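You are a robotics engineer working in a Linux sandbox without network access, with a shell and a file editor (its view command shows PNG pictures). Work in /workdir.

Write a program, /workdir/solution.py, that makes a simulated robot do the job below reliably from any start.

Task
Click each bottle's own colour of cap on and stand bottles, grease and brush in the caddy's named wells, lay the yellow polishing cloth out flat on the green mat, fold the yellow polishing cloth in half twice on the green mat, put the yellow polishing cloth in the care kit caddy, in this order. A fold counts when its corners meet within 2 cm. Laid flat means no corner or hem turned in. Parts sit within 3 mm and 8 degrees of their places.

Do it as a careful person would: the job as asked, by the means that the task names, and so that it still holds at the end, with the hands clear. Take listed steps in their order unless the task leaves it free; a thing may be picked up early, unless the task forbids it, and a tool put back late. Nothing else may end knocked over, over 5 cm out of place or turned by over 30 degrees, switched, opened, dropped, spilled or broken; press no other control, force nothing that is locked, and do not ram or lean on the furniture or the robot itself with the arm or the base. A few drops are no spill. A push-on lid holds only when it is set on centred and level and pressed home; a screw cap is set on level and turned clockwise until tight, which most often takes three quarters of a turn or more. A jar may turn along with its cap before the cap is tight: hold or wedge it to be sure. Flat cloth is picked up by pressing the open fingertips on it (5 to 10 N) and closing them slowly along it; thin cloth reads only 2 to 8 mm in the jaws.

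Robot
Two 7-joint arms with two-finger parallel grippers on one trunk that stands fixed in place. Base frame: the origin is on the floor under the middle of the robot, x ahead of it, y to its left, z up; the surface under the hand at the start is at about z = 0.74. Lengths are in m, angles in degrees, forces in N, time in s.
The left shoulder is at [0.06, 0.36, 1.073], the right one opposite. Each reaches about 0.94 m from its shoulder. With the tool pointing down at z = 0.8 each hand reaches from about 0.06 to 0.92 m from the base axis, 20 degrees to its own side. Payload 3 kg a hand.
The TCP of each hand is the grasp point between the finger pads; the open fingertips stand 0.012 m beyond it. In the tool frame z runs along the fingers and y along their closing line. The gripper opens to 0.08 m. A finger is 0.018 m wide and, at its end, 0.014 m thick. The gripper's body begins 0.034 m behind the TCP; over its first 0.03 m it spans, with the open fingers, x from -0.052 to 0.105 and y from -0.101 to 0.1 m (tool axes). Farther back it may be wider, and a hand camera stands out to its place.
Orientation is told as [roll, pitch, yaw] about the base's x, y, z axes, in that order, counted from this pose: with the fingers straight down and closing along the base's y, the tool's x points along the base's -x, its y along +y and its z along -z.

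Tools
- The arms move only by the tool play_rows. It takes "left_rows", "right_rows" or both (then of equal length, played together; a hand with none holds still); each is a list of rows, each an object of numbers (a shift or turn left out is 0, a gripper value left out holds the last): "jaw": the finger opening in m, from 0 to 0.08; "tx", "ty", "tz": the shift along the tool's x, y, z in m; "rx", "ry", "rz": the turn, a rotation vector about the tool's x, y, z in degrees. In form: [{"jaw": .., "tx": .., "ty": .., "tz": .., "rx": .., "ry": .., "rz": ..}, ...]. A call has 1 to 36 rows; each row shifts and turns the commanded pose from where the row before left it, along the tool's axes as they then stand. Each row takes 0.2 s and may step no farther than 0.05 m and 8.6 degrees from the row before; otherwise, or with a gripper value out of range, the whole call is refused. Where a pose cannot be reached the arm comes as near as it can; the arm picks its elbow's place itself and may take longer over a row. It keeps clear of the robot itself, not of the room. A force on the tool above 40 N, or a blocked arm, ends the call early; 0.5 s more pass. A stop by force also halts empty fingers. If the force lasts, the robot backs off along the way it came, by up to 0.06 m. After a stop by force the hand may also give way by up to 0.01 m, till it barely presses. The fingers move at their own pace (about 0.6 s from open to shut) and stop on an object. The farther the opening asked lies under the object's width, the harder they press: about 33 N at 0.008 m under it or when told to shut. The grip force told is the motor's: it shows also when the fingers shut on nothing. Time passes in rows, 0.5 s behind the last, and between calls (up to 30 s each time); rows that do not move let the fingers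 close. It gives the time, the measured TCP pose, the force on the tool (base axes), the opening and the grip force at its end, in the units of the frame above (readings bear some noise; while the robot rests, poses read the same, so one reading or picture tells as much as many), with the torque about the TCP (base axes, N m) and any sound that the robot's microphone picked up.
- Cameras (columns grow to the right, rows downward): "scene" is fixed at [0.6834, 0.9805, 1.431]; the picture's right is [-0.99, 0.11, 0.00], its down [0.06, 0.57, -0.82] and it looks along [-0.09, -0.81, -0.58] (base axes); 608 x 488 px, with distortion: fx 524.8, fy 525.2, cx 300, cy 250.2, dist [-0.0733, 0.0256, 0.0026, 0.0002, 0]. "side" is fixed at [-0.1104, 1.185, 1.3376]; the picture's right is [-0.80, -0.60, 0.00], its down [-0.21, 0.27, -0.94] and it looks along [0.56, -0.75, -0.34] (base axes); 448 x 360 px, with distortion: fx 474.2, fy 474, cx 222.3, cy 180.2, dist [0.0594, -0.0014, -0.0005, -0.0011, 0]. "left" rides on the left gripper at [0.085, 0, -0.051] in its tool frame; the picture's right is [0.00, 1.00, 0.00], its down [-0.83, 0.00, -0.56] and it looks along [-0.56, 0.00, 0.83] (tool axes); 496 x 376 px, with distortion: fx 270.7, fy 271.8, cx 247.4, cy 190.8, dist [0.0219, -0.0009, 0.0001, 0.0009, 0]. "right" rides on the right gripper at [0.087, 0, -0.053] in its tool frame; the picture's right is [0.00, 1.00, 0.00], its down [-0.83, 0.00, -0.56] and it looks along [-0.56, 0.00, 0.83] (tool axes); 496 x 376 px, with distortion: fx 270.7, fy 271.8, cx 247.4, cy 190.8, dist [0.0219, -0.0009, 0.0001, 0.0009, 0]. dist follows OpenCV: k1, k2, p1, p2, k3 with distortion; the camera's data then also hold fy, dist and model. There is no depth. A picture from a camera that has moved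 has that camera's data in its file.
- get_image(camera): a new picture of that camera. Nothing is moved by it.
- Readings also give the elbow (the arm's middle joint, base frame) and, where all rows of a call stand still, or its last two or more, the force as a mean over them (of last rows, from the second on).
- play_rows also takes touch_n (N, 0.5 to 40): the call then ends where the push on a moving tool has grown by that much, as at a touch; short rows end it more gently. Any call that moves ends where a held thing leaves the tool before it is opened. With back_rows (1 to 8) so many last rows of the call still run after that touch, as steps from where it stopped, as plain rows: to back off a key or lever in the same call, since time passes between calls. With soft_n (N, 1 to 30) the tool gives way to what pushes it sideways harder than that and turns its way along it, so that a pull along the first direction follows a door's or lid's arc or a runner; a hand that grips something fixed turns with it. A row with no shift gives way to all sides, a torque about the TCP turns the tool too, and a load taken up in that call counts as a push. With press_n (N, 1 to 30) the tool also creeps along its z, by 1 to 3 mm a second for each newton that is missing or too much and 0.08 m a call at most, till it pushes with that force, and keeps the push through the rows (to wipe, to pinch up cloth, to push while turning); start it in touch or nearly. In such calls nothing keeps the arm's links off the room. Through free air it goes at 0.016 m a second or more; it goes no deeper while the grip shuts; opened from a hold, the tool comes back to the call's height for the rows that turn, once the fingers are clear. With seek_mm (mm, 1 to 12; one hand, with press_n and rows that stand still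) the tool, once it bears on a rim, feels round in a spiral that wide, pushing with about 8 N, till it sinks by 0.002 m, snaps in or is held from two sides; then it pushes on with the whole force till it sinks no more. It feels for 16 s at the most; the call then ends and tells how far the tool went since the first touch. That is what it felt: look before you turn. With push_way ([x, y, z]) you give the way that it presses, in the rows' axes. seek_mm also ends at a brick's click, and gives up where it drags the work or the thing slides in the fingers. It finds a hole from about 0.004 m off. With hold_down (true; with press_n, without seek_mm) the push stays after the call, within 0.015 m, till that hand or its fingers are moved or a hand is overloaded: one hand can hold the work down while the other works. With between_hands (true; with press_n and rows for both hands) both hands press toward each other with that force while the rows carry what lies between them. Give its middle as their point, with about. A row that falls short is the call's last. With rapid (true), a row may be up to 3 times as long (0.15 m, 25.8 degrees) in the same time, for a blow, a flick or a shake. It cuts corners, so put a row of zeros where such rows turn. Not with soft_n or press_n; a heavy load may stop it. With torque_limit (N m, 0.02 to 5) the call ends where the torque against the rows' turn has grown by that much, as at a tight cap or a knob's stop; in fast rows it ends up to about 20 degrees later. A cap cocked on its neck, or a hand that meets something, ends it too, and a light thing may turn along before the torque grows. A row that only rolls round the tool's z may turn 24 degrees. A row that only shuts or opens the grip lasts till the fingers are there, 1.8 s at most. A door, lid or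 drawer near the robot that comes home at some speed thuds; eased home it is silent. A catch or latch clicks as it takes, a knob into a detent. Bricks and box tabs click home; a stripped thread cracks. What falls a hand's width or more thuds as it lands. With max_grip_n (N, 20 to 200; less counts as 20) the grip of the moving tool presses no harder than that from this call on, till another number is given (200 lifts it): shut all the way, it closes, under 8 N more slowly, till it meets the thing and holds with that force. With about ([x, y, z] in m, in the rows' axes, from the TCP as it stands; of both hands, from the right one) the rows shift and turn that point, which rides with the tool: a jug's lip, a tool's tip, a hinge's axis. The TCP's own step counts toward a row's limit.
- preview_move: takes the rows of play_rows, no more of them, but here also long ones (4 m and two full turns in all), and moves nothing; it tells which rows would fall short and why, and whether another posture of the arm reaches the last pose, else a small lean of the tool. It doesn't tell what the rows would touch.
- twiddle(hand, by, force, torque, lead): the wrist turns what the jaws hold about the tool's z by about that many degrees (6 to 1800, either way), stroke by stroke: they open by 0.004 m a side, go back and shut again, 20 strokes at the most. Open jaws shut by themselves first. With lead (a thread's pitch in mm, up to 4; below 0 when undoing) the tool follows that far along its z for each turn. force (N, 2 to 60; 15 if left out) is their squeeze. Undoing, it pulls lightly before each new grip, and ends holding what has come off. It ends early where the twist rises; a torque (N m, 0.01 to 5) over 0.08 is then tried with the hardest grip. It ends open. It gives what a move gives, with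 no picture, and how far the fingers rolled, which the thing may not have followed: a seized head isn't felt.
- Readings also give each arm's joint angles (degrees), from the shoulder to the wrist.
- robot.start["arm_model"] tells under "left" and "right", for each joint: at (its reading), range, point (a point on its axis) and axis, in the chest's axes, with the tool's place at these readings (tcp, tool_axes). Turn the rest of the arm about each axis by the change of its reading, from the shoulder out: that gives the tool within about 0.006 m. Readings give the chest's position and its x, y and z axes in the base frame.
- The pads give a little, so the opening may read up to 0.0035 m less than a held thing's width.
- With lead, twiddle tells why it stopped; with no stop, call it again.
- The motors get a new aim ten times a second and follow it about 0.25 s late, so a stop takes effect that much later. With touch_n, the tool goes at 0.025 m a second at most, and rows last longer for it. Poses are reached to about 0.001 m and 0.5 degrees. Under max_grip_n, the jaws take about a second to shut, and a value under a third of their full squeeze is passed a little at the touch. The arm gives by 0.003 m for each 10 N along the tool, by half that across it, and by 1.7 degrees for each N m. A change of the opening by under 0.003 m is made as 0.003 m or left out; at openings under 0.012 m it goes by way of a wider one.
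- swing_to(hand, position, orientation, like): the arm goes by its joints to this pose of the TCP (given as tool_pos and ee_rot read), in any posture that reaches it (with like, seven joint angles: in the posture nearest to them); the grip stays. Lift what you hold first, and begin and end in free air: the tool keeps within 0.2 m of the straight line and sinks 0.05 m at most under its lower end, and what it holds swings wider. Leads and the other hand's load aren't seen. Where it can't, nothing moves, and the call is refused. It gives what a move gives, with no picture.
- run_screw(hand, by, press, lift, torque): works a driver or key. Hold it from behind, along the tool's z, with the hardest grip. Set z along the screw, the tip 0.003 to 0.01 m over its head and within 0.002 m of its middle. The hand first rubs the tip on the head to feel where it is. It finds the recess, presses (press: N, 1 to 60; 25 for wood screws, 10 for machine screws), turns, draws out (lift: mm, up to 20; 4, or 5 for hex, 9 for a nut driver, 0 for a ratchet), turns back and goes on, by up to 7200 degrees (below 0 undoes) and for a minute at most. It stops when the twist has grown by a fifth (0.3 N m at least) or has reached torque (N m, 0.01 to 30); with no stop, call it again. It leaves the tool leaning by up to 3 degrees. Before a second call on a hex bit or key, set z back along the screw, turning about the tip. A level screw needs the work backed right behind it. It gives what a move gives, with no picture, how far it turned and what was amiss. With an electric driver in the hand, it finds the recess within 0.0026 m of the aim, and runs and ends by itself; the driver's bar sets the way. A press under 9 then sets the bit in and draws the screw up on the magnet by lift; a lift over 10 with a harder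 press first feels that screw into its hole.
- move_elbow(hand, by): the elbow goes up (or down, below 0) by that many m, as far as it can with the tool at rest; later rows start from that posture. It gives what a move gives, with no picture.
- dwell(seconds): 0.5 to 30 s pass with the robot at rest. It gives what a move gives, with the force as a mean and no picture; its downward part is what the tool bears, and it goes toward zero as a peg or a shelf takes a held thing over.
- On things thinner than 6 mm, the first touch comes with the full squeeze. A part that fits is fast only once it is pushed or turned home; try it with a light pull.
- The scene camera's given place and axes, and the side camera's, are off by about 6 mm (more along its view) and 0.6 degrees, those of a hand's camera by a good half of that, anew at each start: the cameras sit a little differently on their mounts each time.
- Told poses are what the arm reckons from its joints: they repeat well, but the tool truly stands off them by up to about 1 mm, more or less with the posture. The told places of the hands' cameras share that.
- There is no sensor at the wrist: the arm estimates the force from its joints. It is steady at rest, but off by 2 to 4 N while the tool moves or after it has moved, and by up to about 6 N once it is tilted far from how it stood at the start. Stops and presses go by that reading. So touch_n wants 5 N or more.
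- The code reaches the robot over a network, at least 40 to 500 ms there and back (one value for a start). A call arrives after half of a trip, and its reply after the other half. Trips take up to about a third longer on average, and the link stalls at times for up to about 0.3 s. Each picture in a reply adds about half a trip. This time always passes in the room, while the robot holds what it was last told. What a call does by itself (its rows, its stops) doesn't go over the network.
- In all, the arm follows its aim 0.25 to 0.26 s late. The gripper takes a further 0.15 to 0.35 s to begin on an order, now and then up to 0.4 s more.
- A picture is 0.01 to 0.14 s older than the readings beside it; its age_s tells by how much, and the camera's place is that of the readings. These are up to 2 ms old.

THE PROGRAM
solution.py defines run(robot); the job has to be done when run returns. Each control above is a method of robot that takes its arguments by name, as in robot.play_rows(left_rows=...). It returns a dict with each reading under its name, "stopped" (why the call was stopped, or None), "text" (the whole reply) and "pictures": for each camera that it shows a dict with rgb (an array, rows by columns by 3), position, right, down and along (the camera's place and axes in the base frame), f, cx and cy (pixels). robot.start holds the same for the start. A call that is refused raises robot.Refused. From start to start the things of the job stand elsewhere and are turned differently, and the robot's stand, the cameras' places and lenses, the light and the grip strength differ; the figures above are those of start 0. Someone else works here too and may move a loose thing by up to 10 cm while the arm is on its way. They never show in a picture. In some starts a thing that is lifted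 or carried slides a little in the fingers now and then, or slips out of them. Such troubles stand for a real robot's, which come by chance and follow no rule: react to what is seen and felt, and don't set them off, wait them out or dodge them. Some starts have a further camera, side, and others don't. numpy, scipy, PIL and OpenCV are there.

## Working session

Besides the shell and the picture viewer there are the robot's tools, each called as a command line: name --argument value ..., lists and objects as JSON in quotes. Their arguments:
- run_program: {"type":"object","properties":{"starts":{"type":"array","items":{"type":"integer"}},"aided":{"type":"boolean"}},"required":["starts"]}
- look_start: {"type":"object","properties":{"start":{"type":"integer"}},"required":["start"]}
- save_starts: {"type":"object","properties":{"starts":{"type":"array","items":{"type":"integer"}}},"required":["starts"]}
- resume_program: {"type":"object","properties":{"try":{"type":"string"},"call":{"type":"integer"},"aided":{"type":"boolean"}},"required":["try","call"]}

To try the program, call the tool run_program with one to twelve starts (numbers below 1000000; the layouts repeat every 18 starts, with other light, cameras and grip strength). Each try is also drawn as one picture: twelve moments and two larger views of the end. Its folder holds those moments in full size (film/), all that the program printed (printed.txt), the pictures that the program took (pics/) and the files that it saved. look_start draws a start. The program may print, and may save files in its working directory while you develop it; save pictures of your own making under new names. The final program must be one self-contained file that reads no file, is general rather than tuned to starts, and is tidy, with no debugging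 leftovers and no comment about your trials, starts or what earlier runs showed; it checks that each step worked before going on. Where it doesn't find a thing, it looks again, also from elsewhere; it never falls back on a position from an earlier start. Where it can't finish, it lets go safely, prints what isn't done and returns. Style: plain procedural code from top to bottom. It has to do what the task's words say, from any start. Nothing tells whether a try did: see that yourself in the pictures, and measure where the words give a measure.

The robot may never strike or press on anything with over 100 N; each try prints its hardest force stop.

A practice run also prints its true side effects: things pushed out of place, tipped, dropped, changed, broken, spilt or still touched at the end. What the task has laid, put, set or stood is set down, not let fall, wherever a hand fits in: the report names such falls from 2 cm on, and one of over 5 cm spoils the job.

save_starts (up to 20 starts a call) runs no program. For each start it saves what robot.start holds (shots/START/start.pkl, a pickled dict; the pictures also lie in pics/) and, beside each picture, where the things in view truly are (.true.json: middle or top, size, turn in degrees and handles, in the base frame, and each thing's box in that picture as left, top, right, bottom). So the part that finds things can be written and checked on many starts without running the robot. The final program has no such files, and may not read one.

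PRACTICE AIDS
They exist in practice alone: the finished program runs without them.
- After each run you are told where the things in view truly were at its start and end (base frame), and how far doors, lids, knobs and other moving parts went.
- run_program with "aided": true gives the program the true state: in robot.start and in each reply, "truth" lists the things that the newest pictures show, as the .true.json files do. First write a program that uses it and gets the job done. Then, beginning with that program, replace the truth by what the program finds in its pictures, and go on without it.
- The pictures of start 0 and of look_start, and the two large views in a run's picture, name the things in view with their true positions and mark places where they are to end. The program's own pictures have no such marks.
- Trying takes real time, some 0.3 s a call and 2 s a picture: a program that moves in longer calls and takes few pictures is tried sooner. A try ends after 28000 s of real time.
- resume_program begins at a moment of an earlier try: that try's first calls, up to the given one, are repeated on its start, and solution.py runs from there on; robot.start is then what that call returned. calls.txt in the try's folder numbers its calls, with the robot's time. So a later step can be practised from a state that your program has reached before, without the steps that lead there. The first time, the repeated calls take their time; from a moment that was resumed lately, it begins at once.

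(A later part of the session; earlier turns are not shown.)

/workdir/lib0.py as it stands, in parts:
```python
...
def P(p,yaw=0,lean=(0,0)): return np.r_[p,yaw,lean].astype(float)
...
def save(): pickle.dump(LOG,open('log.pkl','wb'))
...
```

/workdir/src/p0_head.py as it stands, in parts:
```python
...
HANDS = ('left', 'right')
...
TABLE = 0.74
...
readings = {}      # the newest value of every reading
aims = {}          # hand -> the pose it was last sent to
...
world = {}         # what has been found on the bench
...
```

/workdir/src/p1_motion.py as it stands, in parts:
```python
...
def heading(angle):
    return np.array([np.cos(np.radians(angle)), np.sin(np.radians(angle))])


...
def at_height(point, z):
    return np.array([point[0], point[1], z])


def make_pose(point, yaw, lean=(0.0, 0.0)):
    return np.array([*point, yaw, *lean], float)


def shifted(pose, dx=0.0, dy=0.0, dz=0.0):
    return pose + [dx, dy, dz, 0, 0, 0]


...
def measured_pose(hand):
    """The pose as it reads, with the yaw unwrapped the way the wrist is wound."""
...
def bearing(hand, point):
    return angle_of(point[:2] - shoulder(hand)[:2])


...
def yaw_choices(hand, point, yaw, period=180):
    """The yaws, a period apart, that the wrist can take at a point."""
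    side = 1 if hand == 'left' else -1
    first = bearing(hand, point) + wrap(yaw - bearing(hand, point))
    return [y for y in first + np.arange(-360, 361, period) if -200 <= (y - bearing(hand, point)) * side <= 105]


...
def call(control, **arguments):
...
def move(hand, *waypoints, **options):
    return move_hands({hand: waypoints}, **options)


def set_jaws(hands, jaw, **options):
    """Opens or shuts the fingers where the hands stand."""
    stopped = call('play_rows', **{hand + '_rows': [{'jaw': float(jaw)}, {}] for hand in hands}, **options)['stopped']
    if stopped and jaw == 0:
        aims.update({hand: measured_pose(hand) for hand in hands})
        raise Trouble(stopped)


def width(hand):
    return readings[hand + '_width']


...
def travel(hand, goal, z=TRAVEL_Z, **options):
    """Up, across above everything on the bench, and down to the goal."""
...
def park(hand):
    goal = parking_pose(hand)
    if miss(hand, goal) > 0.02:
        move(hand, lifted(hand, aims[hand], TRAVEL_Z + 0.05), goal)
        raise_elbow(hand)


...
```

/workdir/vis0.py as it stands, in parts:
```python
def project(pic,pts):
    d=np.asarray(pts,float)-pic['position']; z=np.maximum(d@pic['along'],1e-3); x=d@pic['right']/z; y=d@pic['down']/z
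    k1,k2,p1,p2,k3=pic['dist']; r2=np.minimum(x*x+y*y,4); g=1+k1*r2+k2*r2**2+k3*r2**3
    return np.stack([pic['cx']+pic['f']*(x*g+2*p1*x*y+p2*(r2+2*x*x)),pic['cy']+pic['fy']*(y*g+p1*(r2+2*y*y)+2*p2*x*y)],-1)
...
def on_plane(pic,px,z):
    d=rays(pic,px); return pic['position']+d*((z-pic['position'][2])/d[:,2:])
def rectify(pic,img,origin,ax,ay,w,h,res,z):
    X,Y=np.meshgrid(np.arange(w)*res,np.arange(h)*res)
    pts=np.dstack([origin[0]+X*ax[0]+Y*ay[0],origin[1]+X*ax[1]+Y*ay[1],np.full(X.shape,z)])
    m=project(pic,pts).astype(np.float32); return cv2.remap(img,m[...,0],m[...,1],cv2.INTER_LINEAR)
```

```bash
cd /workdir; cat lib0.py; cat vis0.py; cat mont.py; cat shots/0/*scene*.true.json 2>/dev/null | head -150; ls shots/0 shots/0/pics
```

```text
import numpy as np, time, pickle, cv2
from scipy.spatial.transform import Rotation as Rot
R0=np.diag([-1.,1,-1])
def rpy(a): return Rot.from_euler('xyz',a,degrees=True).as_matrix()@R0
def ori(yaw,lean=(0,0)):
    """lean: horizontal vector, the way the fingers point, length in degrees"""
    return Rot.from_rotvec(np.radians([lean[1],-lean[0],0])).as_matrix()@Rot.from_euler('z',yaw,degrees=True).as_matrix()@R0
S={}; CMD={}; LOG=[]
def init(r):
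    global robot
    robot=r; S.update(r.start)
    for h in('left','right'): sync(h)
def sync(h):
    R=rpy(S[h+'_ee_rot']); z=R[:,2]; a=np.degrees(np.arccos(np.clip(-z[2],-1,1))); l=z[:2]/max(1e-9,np.linalg.norm(z[:2]))*a
    Y=ori(0,l).T@R
    yaw=-np.degrees(np.arctan2(Y[1,0],Y[0,0]))
    q=S[h+'_joint angles']; ref=(q[6]-q[0]-q[2])*(1 if h=='left' else -1)
    yaw=ref+(yaw-ref+180)%360-180
    CMD[h]=np.r_[S[h+'_tool_pos'],yaw,l]
def pose(h): return np.array(S[h+'_tool_pos']),rpy(S[h+'_ee_rot'])
def P(p,yaw=0,lean=(0,0)): return np.r_[p,yaw,lean].astype(float)
def nsteps(a,b,step,ang):
    return max(1,int(np.ceil(max(np.linalg.norm(b[:3]-a[:3])/step,(abs(b[3]-a[3])+np.linalg.norm(b[4:]-a[4:]))/ang))))
def to_rows(p,R,pts):
    rows=[]
    for q in pts:
        R2=ori(q[3],q[4:]); d=R.T@(q[:3]-p); r=np.degrees(Rot.from_matrix(R.T@R2).as_rotvec())
        rows.append({k:float(v) for k,v in zip(('tx','ty','tz','rx','ry','rz'),np.r_[d,r])}); p,R=q[:3],R2
    return rows
def play(paths,step=0.04,ang=7.5,jaw=None,hold=0,from_cmd=False,**kw):
    """paths: {hand:[waypoints]}"""
    cur={h:CMD[h].copy() for h in paths}; pts={h:[] for h in paths}
    for i in range(len(next(iter(paths.values())))):
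        n=max(nsteps(cur[h],paths[h][i],step,ang) for h in paths)
        for h in paths:
            pts[h]+=[cur[h]+(paths[h][i]-cur[h])*(k+1)/n for k in range(n)]; cur[h]=paths[h][i]
    for h in paths: pts[h]+=[cur[h]]*hold
    N=len(pts[h])
    for s in range(0,N,36):
        a={}
        for h in paths:
            p,R=pose(h) if not from_cmd else (CMD[h][:3],ori(CMD[h][3],CMD[h][4:]))
            rows=to_rows(p,R,pts[h][s:s+36])
            j=jaw.get(h) if isinstance(jaw,dict) else jaw
            if j is not None: rows[0]['jaw']=float(j)
            a[h+'_rows']=rows; CMD[h]=pts[h][s:s+36][-1].copy()
        r=robot.play_rows(**a,**kw); S.update(r)
        off=max(np.linalg.norm(CMD[h][:3]-S[h+'_tool_pos'])+0.002*np.degrees(Rot.from_matrix(pose(h)[1].T@ori(CMD[h][3],CMD[h][4:])).magnitude()) for h in paths)
        if r['stopped'] or off>0.008:
            print('STOP',r['stopped'],off,[l for l in r['text'].split('\n') if not l.startswith(('left_','right_','chest','t:'))])
            for h in paths: sync(h)
            break
    return r
def go(h,*w,**kw): return play({h:list(w)},**kw)
def jaw(h,w,n=1,**kw):
    r=robot.play_rows(**{h+'_rows':[dict(jaw=float(w))]+[{}]*(n-1)},**kw); S.update(r); return r
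def dwell(s):
    r=robot.dwell(seconds=s); S.update(r); return r
def pic(c,tag=''):
    r=robot.get_image(camera=c); p=r['pictures'][c]
    if 'truth' in r: S['truth']=r['truth']
    LOG.append(dict(cam=c,tag=tag,pic=p,S={k:v for k,v in S.items() if k not in('pictures','text')}))
    return p
def truth(name,k=0): return [t for t in S['truth'] if t['name']==name][k]
def save(): pickle.dump(LOG,open('log.pkl','wb'))
def show(h): print(h,S[h+'_tool_pos'],S[h+'_ee_rot'],'F',S[h+'_force'],'w',S[h+'_width'],S[h+'_grip_force'],'q',S[h+'_joint angles'],'t',S['t'])
def skew(a): return np.array([[0,-a[2],a[1]],[a[2],0,-a[0]],[-a[1],a[0],0]])
def fk(h,q):
    m=robot.start['arm_model'][h] if 'arm_model' in robot.start else ARM[h]
    R=np.eye(3); t=np.array(S['chest position'],float); P_=[];A=[]
    for p,a,d in zip(np.array(m['point']),np.array(m['axis']),np.radians(q-np.array(m['at']))):
        P_.append(R@p+t);A.append(R@a); K=skew(a/np.linalg.norm(a)); T=np.eye(3)+np.sin(d)*K+(1-np.cos(d))*K@K
        t=t+R@(p-T@p); R=R@T
    return R@np.array(m['tcp'])+t,R@np.array(m['tool_axes']).T,np.array(P_),np.array(A)
def ik(h,pose_,q):
    q=np.array(q,float); Rt=ori(pose_[3],pose_[4:])
    for i in range(30):
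        p,R,P_,A=fk(h,q); e=np.r_[pose_[:3]-p,0.3*Rot.from_matrix(Rt@R.T).as_rotvec()]
        if np.linalg.norm(e)<3e-4: return q,True
        J=np.vstack([np.cross(A,p-P_).T,0.3*A.T]); dq=J.T@np.linalg.solve(J@J.T+4e-4*np.eye(6),e)
        q+=np.degrees(dq*min(1,0.3/np.abs(dq).max()))
    return q,False

def dirv(a): return np.array([np.cos(np.radians(a)),np.sin(np.radians(a))])
def bench():
    global B,BU,BV,BA
    cad=[t for t in S['truth'] if t['name']=='care kit caddy' and 'centre' in t][0]
    c=np.array(cad['centre']); BA=cad['yaw']+180; BU=dirv(BA); BV=dirv(BA+90)
    B=lambda x,y,z: np.r_[c[:2]+BU*x+BV*y,z]
def corners(): return np.array(truth('yellow polishing cloth')['own_corners'])
def azim(h,p): return np.degrees(np.arctan2(p[1]-(0.36 if h=='left' else -0.36),p[0]-0.06))
def view(target,yaw,tl,d):
    """tool leans tl degrees the way of yaw (negative: back)"""
    lean=tl*dirv(yaw); R=ori(yaw,lean); al=R@np.array([-0.56,0,0.83])
    return P(np.array(target)-al*d-R@np.array([0.085,0,-0.051]),yaw,lean)
def quiet():
    import sys; sys.stdout=open('out.txt','w',buffering=1)
def rows(h,rs,**kw):
    r=robot.play_rows(**{h+'_rows':rs},**kw); S.update(r); sync(h)
    print('  ->',r['stopped'],r.get(h+'_mean force')); show(h); return r
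def touch(h,dz=0.02,n=5,step=0.003):
    p=CMD[h].copy(); p[2]-=dz
    pts=[CMD[h]+(p-CMD[h])*(k+1)/int(dz/step) for k in range(int(dz/step))]
    r=robot.play_rows(**{h+'_rows':to_rows(*pose(h),pts)},touch_n=n); S.update(r); sync(h); print('touch',bool(r['stopped']),end=' '); show(h)
def fixbench(cx,cy,a):
    global B,BU,BV,BA
    c=np.array([cx,cy]); BA=a; BU=dirv(BA); BV=dirv(BA+90)
    B=lambda x,y,z: np.r_[c[:2]+BU*x+BV*y,z]
SH={'left':np.array([0.06,0.36,1.073]),'right':np.array([0.06,-0.36,1.073])}
def need_lean(h,p,lim=0.700):
    r=np.linalg.norm(p[:2]-SH[h][:2])
    for t in range(0,80,2):
        c,s=np.cos(np.radians(t)),np.sin(np.radians(t))
        if np.hypot(r-0.088*c-0.207*s,p[2]+0.207*c-0.088*s-1.073)<lim: return t
    return 60
def RP(h,p,yaw,extra=0):
    p=np.array(p,float); return P(p,yaw,max(need_lean(h,p),extra)*dirv(azim(h,p)))
def pinch(h,xy,yaw,w=0.04,z0=0.78,press=0.0):
    p=np.r_[xy[:2],0.754]; g=RP(h,p,yaw); a=g.copy(); a[2]=0.86; b=g.copy(); b[2]=z0
    if CMD[h][2]<0.85: c=CMD[h].copy(); c[2]=0.86; go(h,c)
    a2=a.copy(); a2[2]=max(0.9,min(CMD[h][2],1.0))
    go(h,RP(h,a2[:3],yaw),a,b,jaw=w); touch(h,z0-0.745,step=0.004)
    rows(h,[dict(tz=press),dict(jaw=0.0),{}],max_grip_n=40)
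def top(h,c,tag,d=0.33):
    az=azim(h,c)
    for tl in(-25,-15,-5,5,15):
        v=view(c,az,tl,d)
        if need_lean(h,v[:3])==0 and tl>=0 or np.linalg.norm(v[:2]-SH[h][:2])<0.74+0.004*tl: break
    go(h,v,jaw=0.08); return pic(h,tag)
PARK={'left':P([0.35,0.5,1.1],0),'right':P([0.35,-0.42,1.1],0)}
def project(pic,pts):
    d=np.asarray(pts,float)-pic['position']; z=np.maximum(d@pic['along'],1e-3); x=d@pic['right']/z; y=d@pic['down']/z
    k1,k2,p1,p2,k3=pic['dist']; r2=np.minimum(x*x+y*y,4); g=1+k1*r2+k2*r2**2+k3*r2**3
    return np.stack([pic['cx']+pic['f']*(x*g+2*p1*x*y+p2*(r2+2*x*x)),pic['cy']+pic['fy']*(y*g+p1*(r2+2*y*y)+2*p2*x*y)],-1)
def rays(pic,px):
    K=np.array([[pic['f'],0,pic['cx']],[0,pic['fy'],pic['cy']],[0,0,1]])
    n=cv2.undistortPoints(np.asarray(px,float).reshape(-1,1,2),K,np.asarray(pic['dist'],float)).reshape(-1,2)
    return n[:,:1]*pic['right']+n[:,1:]*pic['down']+pic['along']
def on_plane(pic,px,z):
    d=rays(pic,px); return pic['position']+d*((z-pic['position'][2])/d[:,2:])
def rectify(pic,img,origin,ax,ay,w,h,res,z):
    X,Y=np.meshgrid(np.arange(w)*res,np.arange(h)*res)
    pts=np.dstack([origin[0]+X*ax[0]+Y*ay[0],origin[1]+X*ax[1]+Y*ay[1],np.full(X.shape,z)])
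    m=project(pic,pts).astype(np.float32); return cv2.remap(img,m[...,0],m[...,1],cv2.INTER_LINEAR)
import sys
from PIL import Image, ImageDraw
def mont(files,out,cols=2,scale=1.0):
    ims=[Image.open(f).convert('RGB') for f in files]
    w=int(max(i.width for i in ims)*scale);h=int(max(i.height for i in ims)*scale)
    rows=(len(ims)+cols-1)//cols
    W=Image.new('RGB',(w*cols,h*rows))
    for k,(i,f) in enumerate(zip(ims,files)):
        i=i.resize((int(i.width*scale),int(i.height*scale)),Image.LANCZOS)
        ImageDraw.Draw(i).text((3,3),f.split('/')[-1],fill=(255,0,255))
        W.paste(i,(w*(k%cols),h*(k//cols)))
    W.save(out)
if __name__=='__main__':
    mont(sys.argv[4:],sys.argv[1],int(sys.argv[2]),float(sys.argv[3]))
shots/0:
pics
start.pkl

shots/0/pics:
000_left.json
000_left.png
000_left.true.json
000_right.json
000_right.png
000_right.true.json
000_scene.json
000_scene.png
000_scene.true.json
000_side.json
000_side.png
000_side.true.json
```

```bash
cd /workdir; python3 -c "
import json
d=json.load(open('shots/0/pics/000_scene.true.json'))
print(type(d))
for t in (d if isinstance(d,list) else d['things'] if 'things' in d else d.items()): print(t)
"; python3 mont.py v/a.png 2 1.0 shots/0/pics/000_scene.png shots/0/pics/000_side.png shots/0/pics/000_left.png shots/0/pics/000_right.png; cat runs/004_start8/printed.txt | head -50; ls runs/004_start8/pics
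```

```text
<class 'dict'>
{'name': 'oil bottle', 'centre': [0.67, 0.079, 0.784], 'size': [0.029, 0.029, 0.088], 'yaw': -101.0, 'tilt': 0, 'foot_top_z': [0.74, 0.828], 'box': [258, 243, 274, 281]}
{'name': 'wash bottle', 'centre': [0.637, 0.018, 0.789], 'size': [0.035, 0.035, 0.098], 'yaw': -35.0, 'tilt': 0, 'foot_top_z': [0.74, 0.838], 'box': [270, 223, 288, 264]}
{'name': 'grease tub', 'centre': [0.605, 0.12, 0.759], 'size': [0.04, 0.04, 0.038], 'yaw': -133.0, 'tilt': 0, 'foot_top_z': [0.74, 0.778], 'box': [289, 267, 309, 292]}
{'name': 'chain brush', 'centre': [0.541, 0.165, 0.758], 'size': [0.02, 0.06, 0.036], 'yaw': -118.0, 'tilt': 0, 'foot_top_z': [0.74, 0.776], 'box': [317, 279, 348, 303]}
{'name': 'bottle cap', 'centre': [0.451, 0.236, 0.75], 'size': [0.019, 0.019, 0.02], 'yaw': 122.0, 'tilt': 0, 'foot_top_z': [0.74, 0.76], 'box': [379, 306, 389, 320]}
{'name': 'bottle cap', 'centre': [0.406, 0.271, 0.75], 'size': [0.019, 0.019, 0.02], 'yaw': 111.0, 'tilt': 0, 'foot_top_z': [0.74, 0.76], 'box': [406, 316, 417, 330]}
{'name': 'yellow polishing cloth', 'centre': [0.589, -0.128, 0.756], 'corners': [[0.513, -0.096, 0.741], [0.606, -0.228, 0.746], [0.7, -0.217, 0.741], [0.56, -0.057, 0.753]], 'top_z': 0.791, 'own_corners': [[0.588, -0.158, 0.741], [0.513, -0.096, 0.741], [0.575, -0.187, 0.772], [0.7, -0.217, 0.741]], 'lies_open': 0.27, 'box': [249, 201, 326, 236]}
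{'name': 'green mat', 'top': [0.709, 0.38, 0.742], 'size': [0.325, 0.44], 'yaw': 135.0}
{'name': 'care kit caddy', 'top': [0.377, 0.121, 0.744], 'size': [0.17, 0.17], 'yaw': -135.0}
{'name': 'care kit caddy', 'centre': [0.408, 0.09, 0.751], 'size': [0.18, 0.268, 0.022], 'yaw': -135.0, 'tilt': 0, 'foot_top_z': [0.74, 0.762], 'box': [314, 225, 461, 316]}
000_left.json
000_left.png
000_right.json
000_right.png
000_scene.json
000_scene.png
000_side.json
000_side.png
004_left.json
004_left.png
008_left.json
008_left.png
011_left.json
011_left.png
015_left.json
015_left.png
019_left.json
019_left.png
024_right.json
024_right.png
028_right.json
028_right.png
031_right.json
031_right.png
035_right.json
035_right.png
039_right.json
039_right.png
054_scene.json
054_scene.png
055_side.json
055_side.png
```

View /workdir/v/a.png

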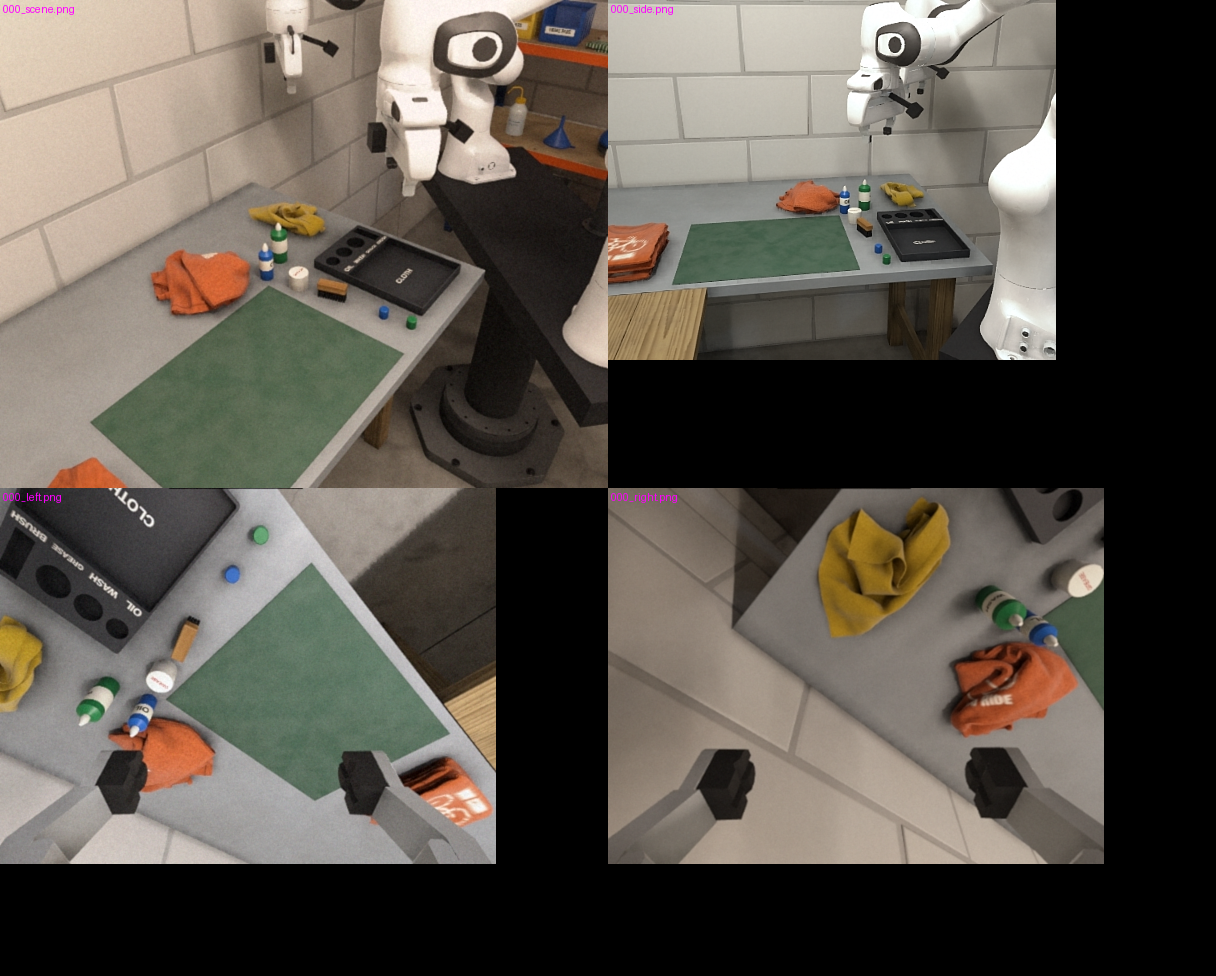

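View /workdir/start0/pics/000_scene.png

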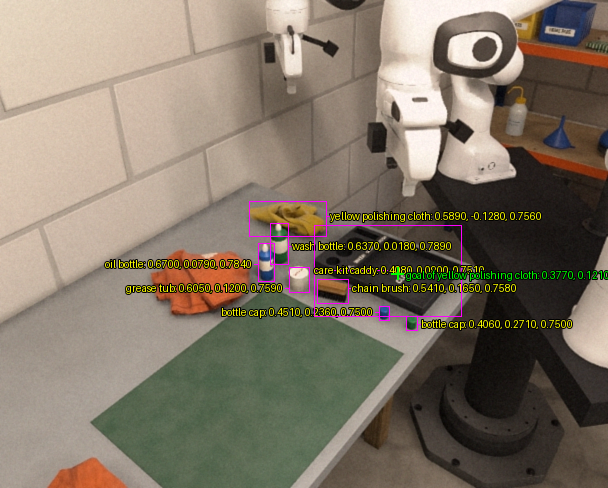

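```bash
cd /workdir; cat > t3.py <<'E'
import pickle, numpy as np, cv2
from vis0 import *
L=pickle.load(open('runs/004_start8/log.pkl','rb'))
ims=[]
for l in L:
    if l['cam'] not in('left','right'): continue
    cad=[t for t in l['S']['truth'] if t['name']=='care kit caddy' and 'centre' in t]
    if cad: C=cad[0]
    c=np.array(C['centre']); a=np.radians(C['yaw']+180); U=np.array([np.cos(a),np.sin(a)]); V=np.array([-np.sin(a),np.cos(a)])
    res=0.0008
    o=c[:2]-0.12*U+0.16*V
    im=rectify(l['pic'],l['pic']['rgb'],o,U,-V,300,400,res,0.762)
    im=np.clip((im/255.)**0.55*255,0,255).astype(np.uint8)
    ims.append(im); print(l['cam'],l['tag'],np.round(l['pic']['position'],3),C['centre'],C['yaw'])
W=np.vstack([np.hstack(ims[:5]),np.hstack(ims[5:10])])
cv2.imwrite('v/a.png',W[...,::-1])
E
python3 t3.py
```

```text
Traceback (most recent call last):
  File "/workdir/t3.py", line 12, in <module>
    im=rectify(l['pic'],l['pic']['rgb'],o,U,-V,300,400,res,0.762)
  File "/workdir/vis0.py", line 12, in rectify
    X,Y=np.meshgrid(np.arange(w)*res,np.arange(h)*res)
        ^^
NameError: name 'np' is not defined
```

View /workdir/v/a.png

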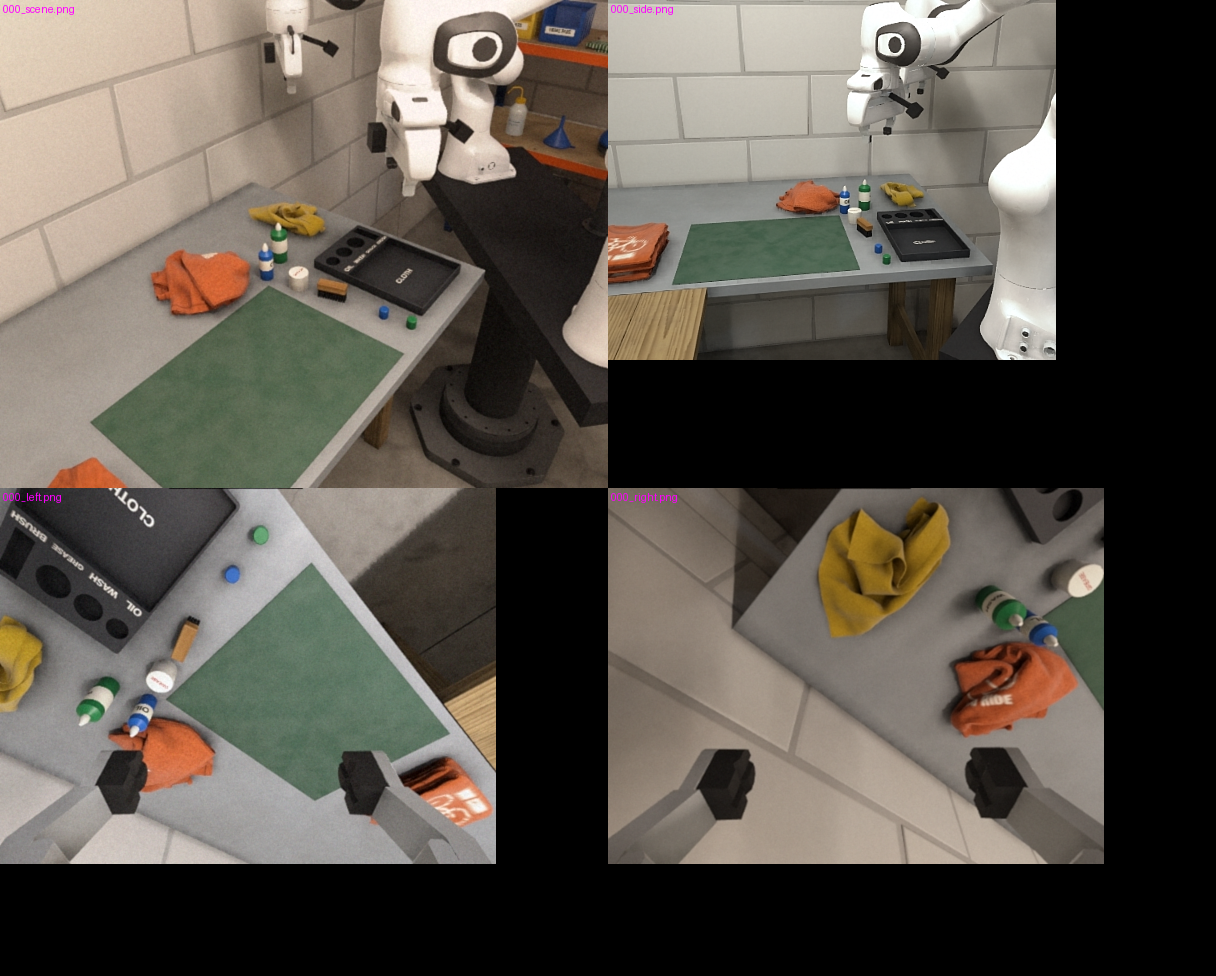

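```bash
cd /workdir; sed -i '1i import numpy as np, cv2' vis0.py; python3 t3.py
```

```text
left cal [0.465 0.027 1.045] [0.443, 0.054, 0.751] -135.0
left cal [ 0.426 -0.032  0.973] [0.443, 0.054, 0.751] -135.0
left cal [0.416 0.066 0.948] [0.443, 0.054, 0.751] -135.0
left cal [0.526 0.072 0.973] [0.443, 0.054, 0.751] -135.0
left cal [ 0.56  -0.012  0.947] [0.443, 0.054, 0.751] -135.0
right cal [4.680e-01 1.000e-03 1.046e+00] [0.443, 0.054, 0.751] -135.0
right cal [ 0.525 -0.041  0.974] [0.443, 0.054, 0.751] -135.0
right cal [ 0.426 -0.046  0.948] [0.443, 0.054, 0.751] -135.0
right cal [0.428 0.065 0.973] [0.443, 0.054, 0.751] -135.0
right cal [0.514 0.092 0.949] [0.443, 0.054, 0.751] -135.0
```

View /workdir/v/a.png

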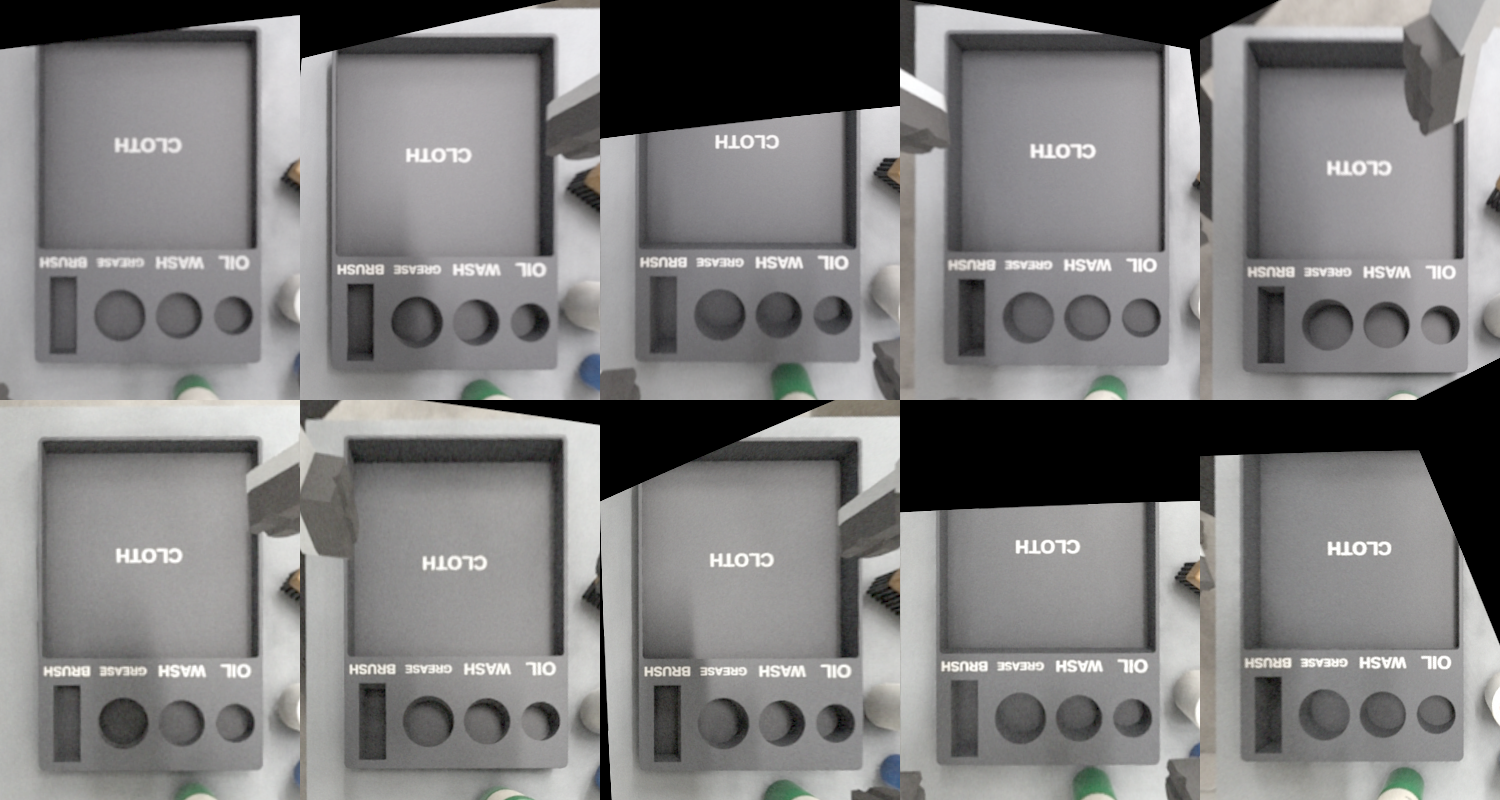

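```bash
cd /workdir; cat > t4.py <<'E'
import pickle, numpy as np, cv2
from vis0 import *
from scipy.optimize import least_squares
from scipy.spatial.transform import Rotation as Rot
for run in('004_start8','004_start13'):
  try: L=[l for l in pickle.load(open(f'runs/{run}/log.pkl','rb')) if l['cam'] in('left','right')]
  except Exception as e: print(e); continue
  for l in L:
    cad=[t for t in l['S']['truth'] if t['name']=='care kit caddy' and 'centre' in t]
    if cad: C=cad[0]
  c=np.array(C['centre']); a=np.radians(C['yaw']+180); U=np.array([np.cos(a),np.sin(a)]); V=np.array([-np.sin(a),np.cos(a)])
  guess=np.array([[0.069,-0.052,0.762],[0.025,-0.052,0.762],[-0.023,-0.052,0.762],[-0.068,-0.052,0.762],[0,0.044,0.744]])
  obs=[]
  for i,l in enumerate(L):
    p=l['pic']; res=0.0005
    for k,g in enumerate(guess):
        o=c[:2]+(g[0]-0.045)*U+(g[1]-0.02)*V
        im=rectify(p,p['rgb'].astype(np.float32).min(2),o,U,V,180,80,res,g[2])
        bg=np.median(im); m=(im>bg+0.35*(np.percentile(im,99)-bg)).astype(np.uint8)
        mm=cv2.morphologyEx(m,cv2.MORPH_CLOSE,np.ones((3,7),np.uint8))
        n,lab,st,ce=cv2.connectedComponentsWithStats(mm)
        if n<2: continue
        j=1+np.argmin(np.linalg.norm(ce[1:]-[90,40],axis=1)+1000*(st[1:,4]<100))
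        w=cv2.dilate((lab==j).astype(np.uint8),np.ones((5,5),np.uint8))*np.clip(im-bg,0,None)
        Y,X=np.mgrid[:80,:180]; x=(w*X).sum()/w.sum(); y=(w*Y).sum()/w.sum()
        if i==1 or i==6: print(k,st[j,2:4]*res,st[j,4]*res*res*1e6,bg,im.max())
        pt=np.r_[o+x*res*U+y*res*V,g[2]]
        obs.append((i,k,project(p,pt),st[j,2]*res))
  def corr(p,m):
    A=np.array([p['right'],p['down'],p['along']]); q=dict(p); q['position']=np.array(p['position'])+m[:3]@A
    B=Rot.from_rotvec(m[3:]).as_matrix().T@A; q['right'],q['down'],q['along']=B; return q
  def f(x):
    W=guess.copy(); W[:,:2]+=x[12:22].reshape(5,2); W[:4,2]+=x[22]; W[4,2]+=x[23]
    r=[]
    for i,k,px,_ in obs:
        q=corr(L[i]['pic'],x[:6] if L[i]['cam']=='left' else x[6:12])
        pt=np.r_[c[:2]+W[k,0]*U+W[k,1]*V,W[k,2]]
        r+=list((on_plane(q,px,pt[2])[0]-pt)[:2]*1000)
    return np.r_[r,x[22:]*200]
  s=least_squares(f,np.zeros(24),loss='soft_l1',f_scale=0.3,x_scale=0.001); x=s.x
  print(run,'rms',np.sqrt(np.mean(s.fun**2)),'median',np.median(np.abs(s.fun)))
  print(np.round(x[:3]*1000,2),np.round(np.degrees(x[3:6]),2),np.round(x[6:9]*1000,2),np.round(np.degrees(x[9:12]),2),np.round(x[22:]*1000,2))
  print(np.round((guess[:,:2]+x[12:22].reshape(5,2))*1000,2))
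  for i in range(len(L)): print(i,[np.round(s.fun[2*j:2*j+2],1).tolist() for j,o in enumerate(obs) if o[0]==i])
  res=0.00025; G=[]; 
  for l in L:
    q=corr(l['pic'],x[:6] if l['cam']=='left' else x[6:12])
    im=rectify(q,q['rgb'].astype(np.float32).mean(2),c[:2]-0.1*U-0.04*V,U,-V,801,420,res,0.762)
    im=cv2.GaussianBlur(np.log(im+5),(0,0),1.5); G.append(np.hypot(cv2.Sobel(im,-1,1,0),cv2.Sobel(im,-1,0,1)))
  G=np.mean(np.minimum(G,0.4),0); np.save(run+'.npy',G)
  cv2.imwrite(f'v/{run}.png',np.clip(G/0.3*255,0,255))
  def samp(P): return cv2.remap(G,((P[:,0]+0.1)/res).astype(np.float32)[None],((-0.04-P[:,1])/res).astype(np.float32)[None],cv2.INTER_LINEAR).mean()
  from scipy.optimize import minimize
  t=np.linspace(0,2*np.pi,200,endpoint=False); circ=np.c_[np.cos(t),np.sin(t)]
  for g in([68,-94,15],[25,-94,18],[-23,-94,20.5]):
    r=minimize(lambda z:-samp((z[:2]+z[2]*circ)/1000),g,method='Nelder-Mead',options=dict(initial_simplex=np.vstack([g,g+np.eye(3)]))); print('well',np.round(r.x,2))
  prof=G[int(0.04/res):int(0.07/res)].mean(0); 
  from scipy.signal import find_peaks
  print('u edges',np.round(-100+find_peaks(prof,prominence=0.02)[0]*res*1000,2))
  prof=G[:,int(0.026/res):int(0.038/res)].mean(1); print('v edges',np.round(-40-find_peaks(prof,prominence=0.02)[0]*res*1000,2))
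E
python3 t4.py
```

```text
0 [0.025 0.012] 209.25 99.84277 247.89062
1 [0.0385 0.01  ] 353.75 97.25586 247.89062
2 [0.0375 0.008 ] 237.50000000000003 88.59277 247.49316
3 [0.0375 0.009 ] 302.75 60.6709 223.0
4 [0.057 0.013] 517.25 121.50049 254.59375
0 [0.024  0.0115] 181.75 111.1875 254.55566
1 [0.038 0.01 ] 328.75 100.0 254.55566
2 [0.038 0.007] 249.75000000000003 83.453125 249.23242
3 [0.037  0.0085] 281.75 74.8418 220.52734
4 [0.056 0.013] 483.25 100.078125 253.9375
004_start8 rms 0.5535461811270665 median 0.2538581533011348
[1.29 3.44 1.25] [-0.16  0.16 -0.31] [ 4.24  0.71 -0.3 ] [-0.   -0.23 -0.25] [-0.67 -0.29]
[[ 7.047e+01 -5.290e+01]
 [ 2.646e+01 -5.340e+01]
 [-2.074e+01 -5.365e+01]
 [-6.535e+01 -5.395e+01]
 [ 7.000e-02  4.481e+01]]
0 [[0.1, -0.0], [0.1, -0.2], [-0.4, -0.4], [-0.4, -0.4], [0.1, 0.2]]
1 [[0.0, -0.2], [-0.4, -0.6], [1.4, 1.3], [-1.6, -1.7], [-0.8, -0.1]]
2 [[0.1, -0.7], [-0.2, -0.8], [-0.6, -1.1], [0.2, -0.2], [-0.4, -0.3]]
3 [[0.0, -0.6], [0.0, -0.7], [0.0, -0.7], [0.5, -0.0], [0.1, -0.4]]
4 [[0.0, -0.6], [0.1, -0.5], [0.2, -0.2], [-0.1, -0.4], [0.0, 0.1]]
5 [[-0.4, 0.1], [0.2, 0.5], [-0.8, -0.4], [-0.0, 0.1], [0.1, 0.0]]
6 [[0.0, 0.6], [0.3, 0.7], [0.6, 1.0], [0.0, 0.2], [0.4, 0.4]]
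7 [[0.1, 0.5], [-0.1, 0.5], [1.2, 1.9], [-0.6, 0.1], [-0.0, -0.1]]
8 [[-0.0, 0.3], [-0.0, 0.3], [-0.1, 0.2], [0.9, 1.0], [0.4, 0.3]]
9 [[-0.2, 0.2], [0.0, 0.4], [-0.2, 0.3], [0.7, 1.2], [-0.3, -0.0]]
well [ 68.96 -95.19  15.47]
well [ 26.03 -95.43  18.6 ]
well [-20.98 -95.8   20.6 ]
u edges [-93.75 -89.25 -77.   -68.25 -55.75 -40.75  -5.25   8.25  38.25  54.25
  77.    91.    99.  ]
v edges [ -43.75  -50.25  -57.75  -65.25  -80.25  -84.25  -91.5  -121.75 -126.75
 -134.75]
[Errno 2] No such file or directory: 'runs/004_start13/log.pkl'[ WARN:0@1.429] global loadsave.cpp:1063 imwrite_ Unsupported depth image for selected encoder is fallbacked to CV_8U.
```

View /workdir/v/004_start8.png

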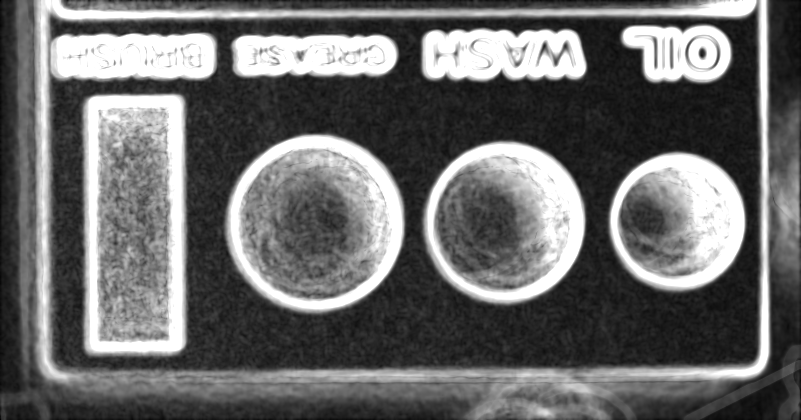

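```bash
cd /workdir; cat > src/dev.py <<'E'


# ---- development only
import sys, pickle
LOG=[]
def quiet():
    sys.stdout=open('out.txt','w',buffering=1)
def truth(name,k=0):
    l=[t for t in TRUTH.values() if t['name']==name]
    return l[k]
TRUTH={}
def note_truth(reply):
    seen={}
    for t in reply.get('truth') or []:
        k=(t['name'],'top' in t,seen.get((t['name'],'top' in t),0)); seen[k[:2]]=k[2]+1
        TRUTH[k]=t
def pic(c,tag=''):
    r=robot.get_image(camera=c); p=r['pictures'][c]; note_truth(r)
    LOG.append(dict(cam=c,tag=tag,pic=p,truth=r.get('truth'),S={k:v for k,v in readings.items() if k not in('pictures','text','truth')}))
    return p
def save(): pickle.dump(LOG,open('log.pkl','wb'))
def show(h,tag=''):
    S=readings
    print(tag,h,S[h+'_tool_pos'],S[h+'_ee_rot'],'F',S[h+'_force'],'w',S[h+'_width'],S[h+'_grip_force'],'t',S['t'],[l for l in S['text'].split('\n') if not l.startswith(('left_','right_','chest','t:'))])
def dev_init(r):
    global robot
    robot=r; readings.update(r.start); note_truth(r.start)
    world['shoulders']={h:np.array(r.start['arm_model'][h]['point'][0]) for h in HANDS}
    for h in HANDS: aims[h]=measured_pose(h)
def dev_bench():
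    m=truth('green mat'); world['mat']=np.array(m['top'][:2]); world['mat_yaw']=m['yaw']-90; world['wall']=-0.51
E
cat > e6.py <<'E'

def run(r):
    quiet(); dev_init(r); dev_bench(); print(world)
    try: body()
    finally: save()
def cad(u,v,z):
    c=[t for t in TRUTH.values() if t['name']=='care kit caddy' and 'centre' in t][0]
    return at_height(np.array(c['centre'][:2])+u*heading(c['yaw']+180)+v*heading(c['yaw']+270),z)
def body():
    h='left'; park('right'); Y=world['mat_yaw']
    P={n:np.array(truth(n)['centre']) for n in('oil bottle','wash bottle','grease tub','chain brush')}; byaw=truth('chain brush')['yaw']
    caps=[np.array(truth('bottle cap',k)['centre']) for k in(0,1)]
    def near(p,y): return min(yaw_choices(h,p,y),key=lambda a:abs(a-bearing(h,p)))
    for k,(n,H,off) in enumerate((('oil bottle',0.088,0),('wash bottle',0.098,0.002))):
        y=near(caps[k],Y+90)
        travel(h,make_pose(at_height(caps[k],0.80),y),jaw=0.04); pic(h,'over cap')
        move(h,make_pose(at_height(caps[k],0.755),y),step=0.015); set_jaws([h],0.0,max_grip_n=40); show(h,'cap'); pic(h,'cap held')
        b=P[n]+[off,0,0]
        travel(h,make_pose(at_height(b,TABLE+H+0.03),y)); pic(h,'over bottle')
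        t=move(h,make_pose(at_height(b,TABLE+H-0.02),y),step=0.003,touch_n=5); show(h,'touch'); pic(h,'touch')
        for f in(10,20,30):
            call('play_rows',left_rows=[{}]*5,press_n=f); show(h,'press %d'%f)
        aims[h]=measured_pose(h); pic(h,'pressed')
        move(h,shifted(aims[h],dz=0.02),step=0.005,rest=2); show(h,'lift'); pic(h,'lifted')
        move(h,shifted(aims[h],dz=-0.03),step=0.003,touch_n=5); show(h,'down')
        set_jaws([h],0.05); move(h,shifted(aims[h],dz=0.05)); pic(h,'free'); print(truth(n),truth('bottle cap',k))
    for n,u,z,off in(('grease tub',-0.0219,0.772,0.0),('chain brush',-0.0673,0.772,0.0),('oil bottle',0.0681,0.827,0.002),('wash bottle',0.0251,0.837,0.003)):
        p=np.array(truth(n)['centre']); y=near(p,byaw+90 if 'brush' in n else Y+90)
        travel(h,make_pose(at_height(p,z+0.05),y),jaw=0.06); pic(h,'over '+n)
        move(h,make_pose(at_height(p,z),y),step=0.015); set_jaws([h],0.0,max_grip_n=40); show(h,n); pic(h,'held')
        w=cad(u+off,-0.0948,z+0.035); y=near(w,Y+90 if 'brush' in n else Y)
        travel(h,make_pose(w,y),z=z+0.12,rest=2); show(h,'over well'); pic(h,'over well')
        move(h,make_pose(at_height(w,z-0.003),y),step=0.003,touch_n=5); show(h,'touch')
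        if aims[h][2]>z+0.01:
            call('play_rows',left_rows=[{}]*3,press_n=8,seek_mm=5); show(h,'seek'); aims[h]=measured_pose(h)
        pic(h,'in')
        set_jaws([h],width(h)+0.012); move(h,shifted(aims[h],dz=0.08)); pic(h,'done'); print(truth(n))
E
cat src/p0_head.py src/p1_motion.py src/dev.py e6.py > solution.py
```

```text
(no output)
```

run_program --starts '[0]' --aided true

```text
start 0: the program crashed; ended at 24 s after 16 calls; force stops 0; side effects: care oil cap is still touched; picture: runs/009_start0/film.png
truly, at the start (base frame, m): oil bottle middle [0.67, 0.079, 0.784], turned -101.0 degrees; wash bottle middle [0.637, 0.018, 0.789], turned -35.0 degrees; grease tub middle [0.605, 0.12, 0.759], turned -133.0 degrees; chain brush middle [0.541, 0.165, 0.758], turned -118.0 degrees; bottle cap middle [0.451, 0.236, 0.75], turned 122.0 degrees; bottle cap middle [0.406, 0.271, 0.75], turned 111.0 degrees; yellow polishing cloth middle [0.589, -0.128, 0.756], its own corners [[0.588, -0.158, 0.741], [0.513, -0.096, 0.741], [0.575, -0.187, 0.772], [0.7, -0.217, 0.741]], 27% lying open; green mat top [0.709, 0.38, 0.742], turned 135.0 degrees; care kit caddy top [0.377, 0.121, 0.744], turned -135.0 degrees; care kit caddy middle [0.408, 0.09, 0.751], turned -135.0 degrees
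truly, at the end (base frame, m): oil bottle middle [0.67, 0.08, 0.787], turned -100.0 degrees; wash bottle middle [0.637, 0.018, 0.789], turned -35.0 degrees; grease tub middle [0.605, 0.12, 0.759], turned -133.0 degrees; chain brush middle [0.541, 0.165, 0.758], turned -118.0 degrees; bottle cap middle [0.67, 0.079, 0.825], turned 122.0 degrees; bottle cap middle [0.406, 0.271, 0.75], turned 111.0 degrees; yellow polishing cloth middle [0.589, -0.128, 0.756], its own corners [[0.588, -0.158, 0.741], [0.513, -0.096, 0.741], [0.575, -0.187, 0.772], [0.7, -0.217, 0.741]], 27% lying open; green mat top [0.709, 0.38, 0.742], turned 135.0 degrees; care kit caddy top [0.377, 0.121, 0.744], turned -135.0 degrees; orange t-shirt middle [0.799, 0.089, 0.762], its own corners (two of the hem, then the upper outer ends) [[0.818, 0.141, 0.743], [0.8, 0.082, 0.742], [0.732, 0.11, 0.741], [0.911, 0.039, 0.741]], the middle of its top edge [0.792, 0.032, 0.742], 22% lying open; care kit caddy middle [0.408, 0.09, 0.751], turned -135.0 degrees
Traceback (most recent call last):
  File "solution.py", line 348, in run
    try: body()
         ~~~~^^
  File "solution.py", line 368, in body
    move(h,shifted(aims[h],dz=0.02),step=0.005,rest=2); show(h,'lift'); pic(h,'lifted')
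    ~~~~^^^^^^^^^^^^^^^^^^^^^^^^^^^^^^^^^^^^^^^^^^^^^^
  File "solution.py", line 257, in move
    return move_hands({hand: waypoints}, **options)
  File "solution.py", line 252, in move_hands
    raise Trouble(stopped or 'an arm fell short')
<run_path>.Trouble: an arm fell short
```

```bash
cd /workdir; cat runs/009_start0/out.txt; cat runs/009_start0/calls.txt | cut -c1-200; python3 mont.py v/a.png 3 0.9 runs/009_start0/pics/0{0[1-9],[1-9]?}_left.png
```

```text
{'shoulders': {'left': array([0.06, 0.36, 0.  ]), 'right': array([ 0.06, -0.36,  0.  ])}, 'mat': array([0.709, 0.38 ]), 'mat_yaw': 45.0, 'wall': -0.51}
cap left [0.4513, 0.2363, 0.7547] [0.0, -0.2, -45.0] F [-0.5, -1.0, 1.2] w 0.0184 33.1 t 10.3 ["left joints allow a turn about the tool's z of: [230.0, -190.0]"]
touch left [0.67, 0.0786, 0.8269] [-0.4, 0.1, -45.0] F [0.0, 0.2, 0.5] w 0.0182 33.0 t 17.1 ["left joints allow a turn about the tool's z of: [220.0, -170.0]", 'heard: snap', "stopped in row 13 (left hand): the force on the tool changed by as much as was asked; the commanded pose now lies on the row's line, as far along as the tool got"]
press 10 left [0.6709, 0.0794, 0.8265] [-0.4, 0.0, -44.9] F [-1.2, 0.8, 9.6] w 0.0182 33.0 t 18.9 ["left joints allow a turn about the tool's z of: [220.0, -170.0]"]
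press 20 left [0.6714, 0.0785, 0.8265] [-0.2, -0.2, -44.9] F [-3.3, 1.4, 19.7] w 0.0182 32.8 t 20.6 ["left joints allow a turn about the tool's z of: [220.0, -170.0]"]
press 30 left [0.6725, 0.0776, 0.8265] [-0.1, -0.5, -45.0] F [-4.4, 0.7, 28.0] w 0.0182 33.1 t 22.2 ["left joints allow a turn about the tool's z of: [220.0, -170.0]"]
1 3.8 s play_rows
2 4.9 s move_elbow
3 7.5 s play_rows
4 7.7 s get_image
5 8.9 s play_rows
6 10.3 s play_rows
7 10.4 s get_image
8 13.7 s play_rows
9 13.8 s get_image
10 17.1 s play_rows
11 17.3 s get_image
12 18.9 s play_rows
13 20.6 s play_rows
14 22.2 s play_rows
15 22.3 s get_image
16 24.2 s play_rows
```

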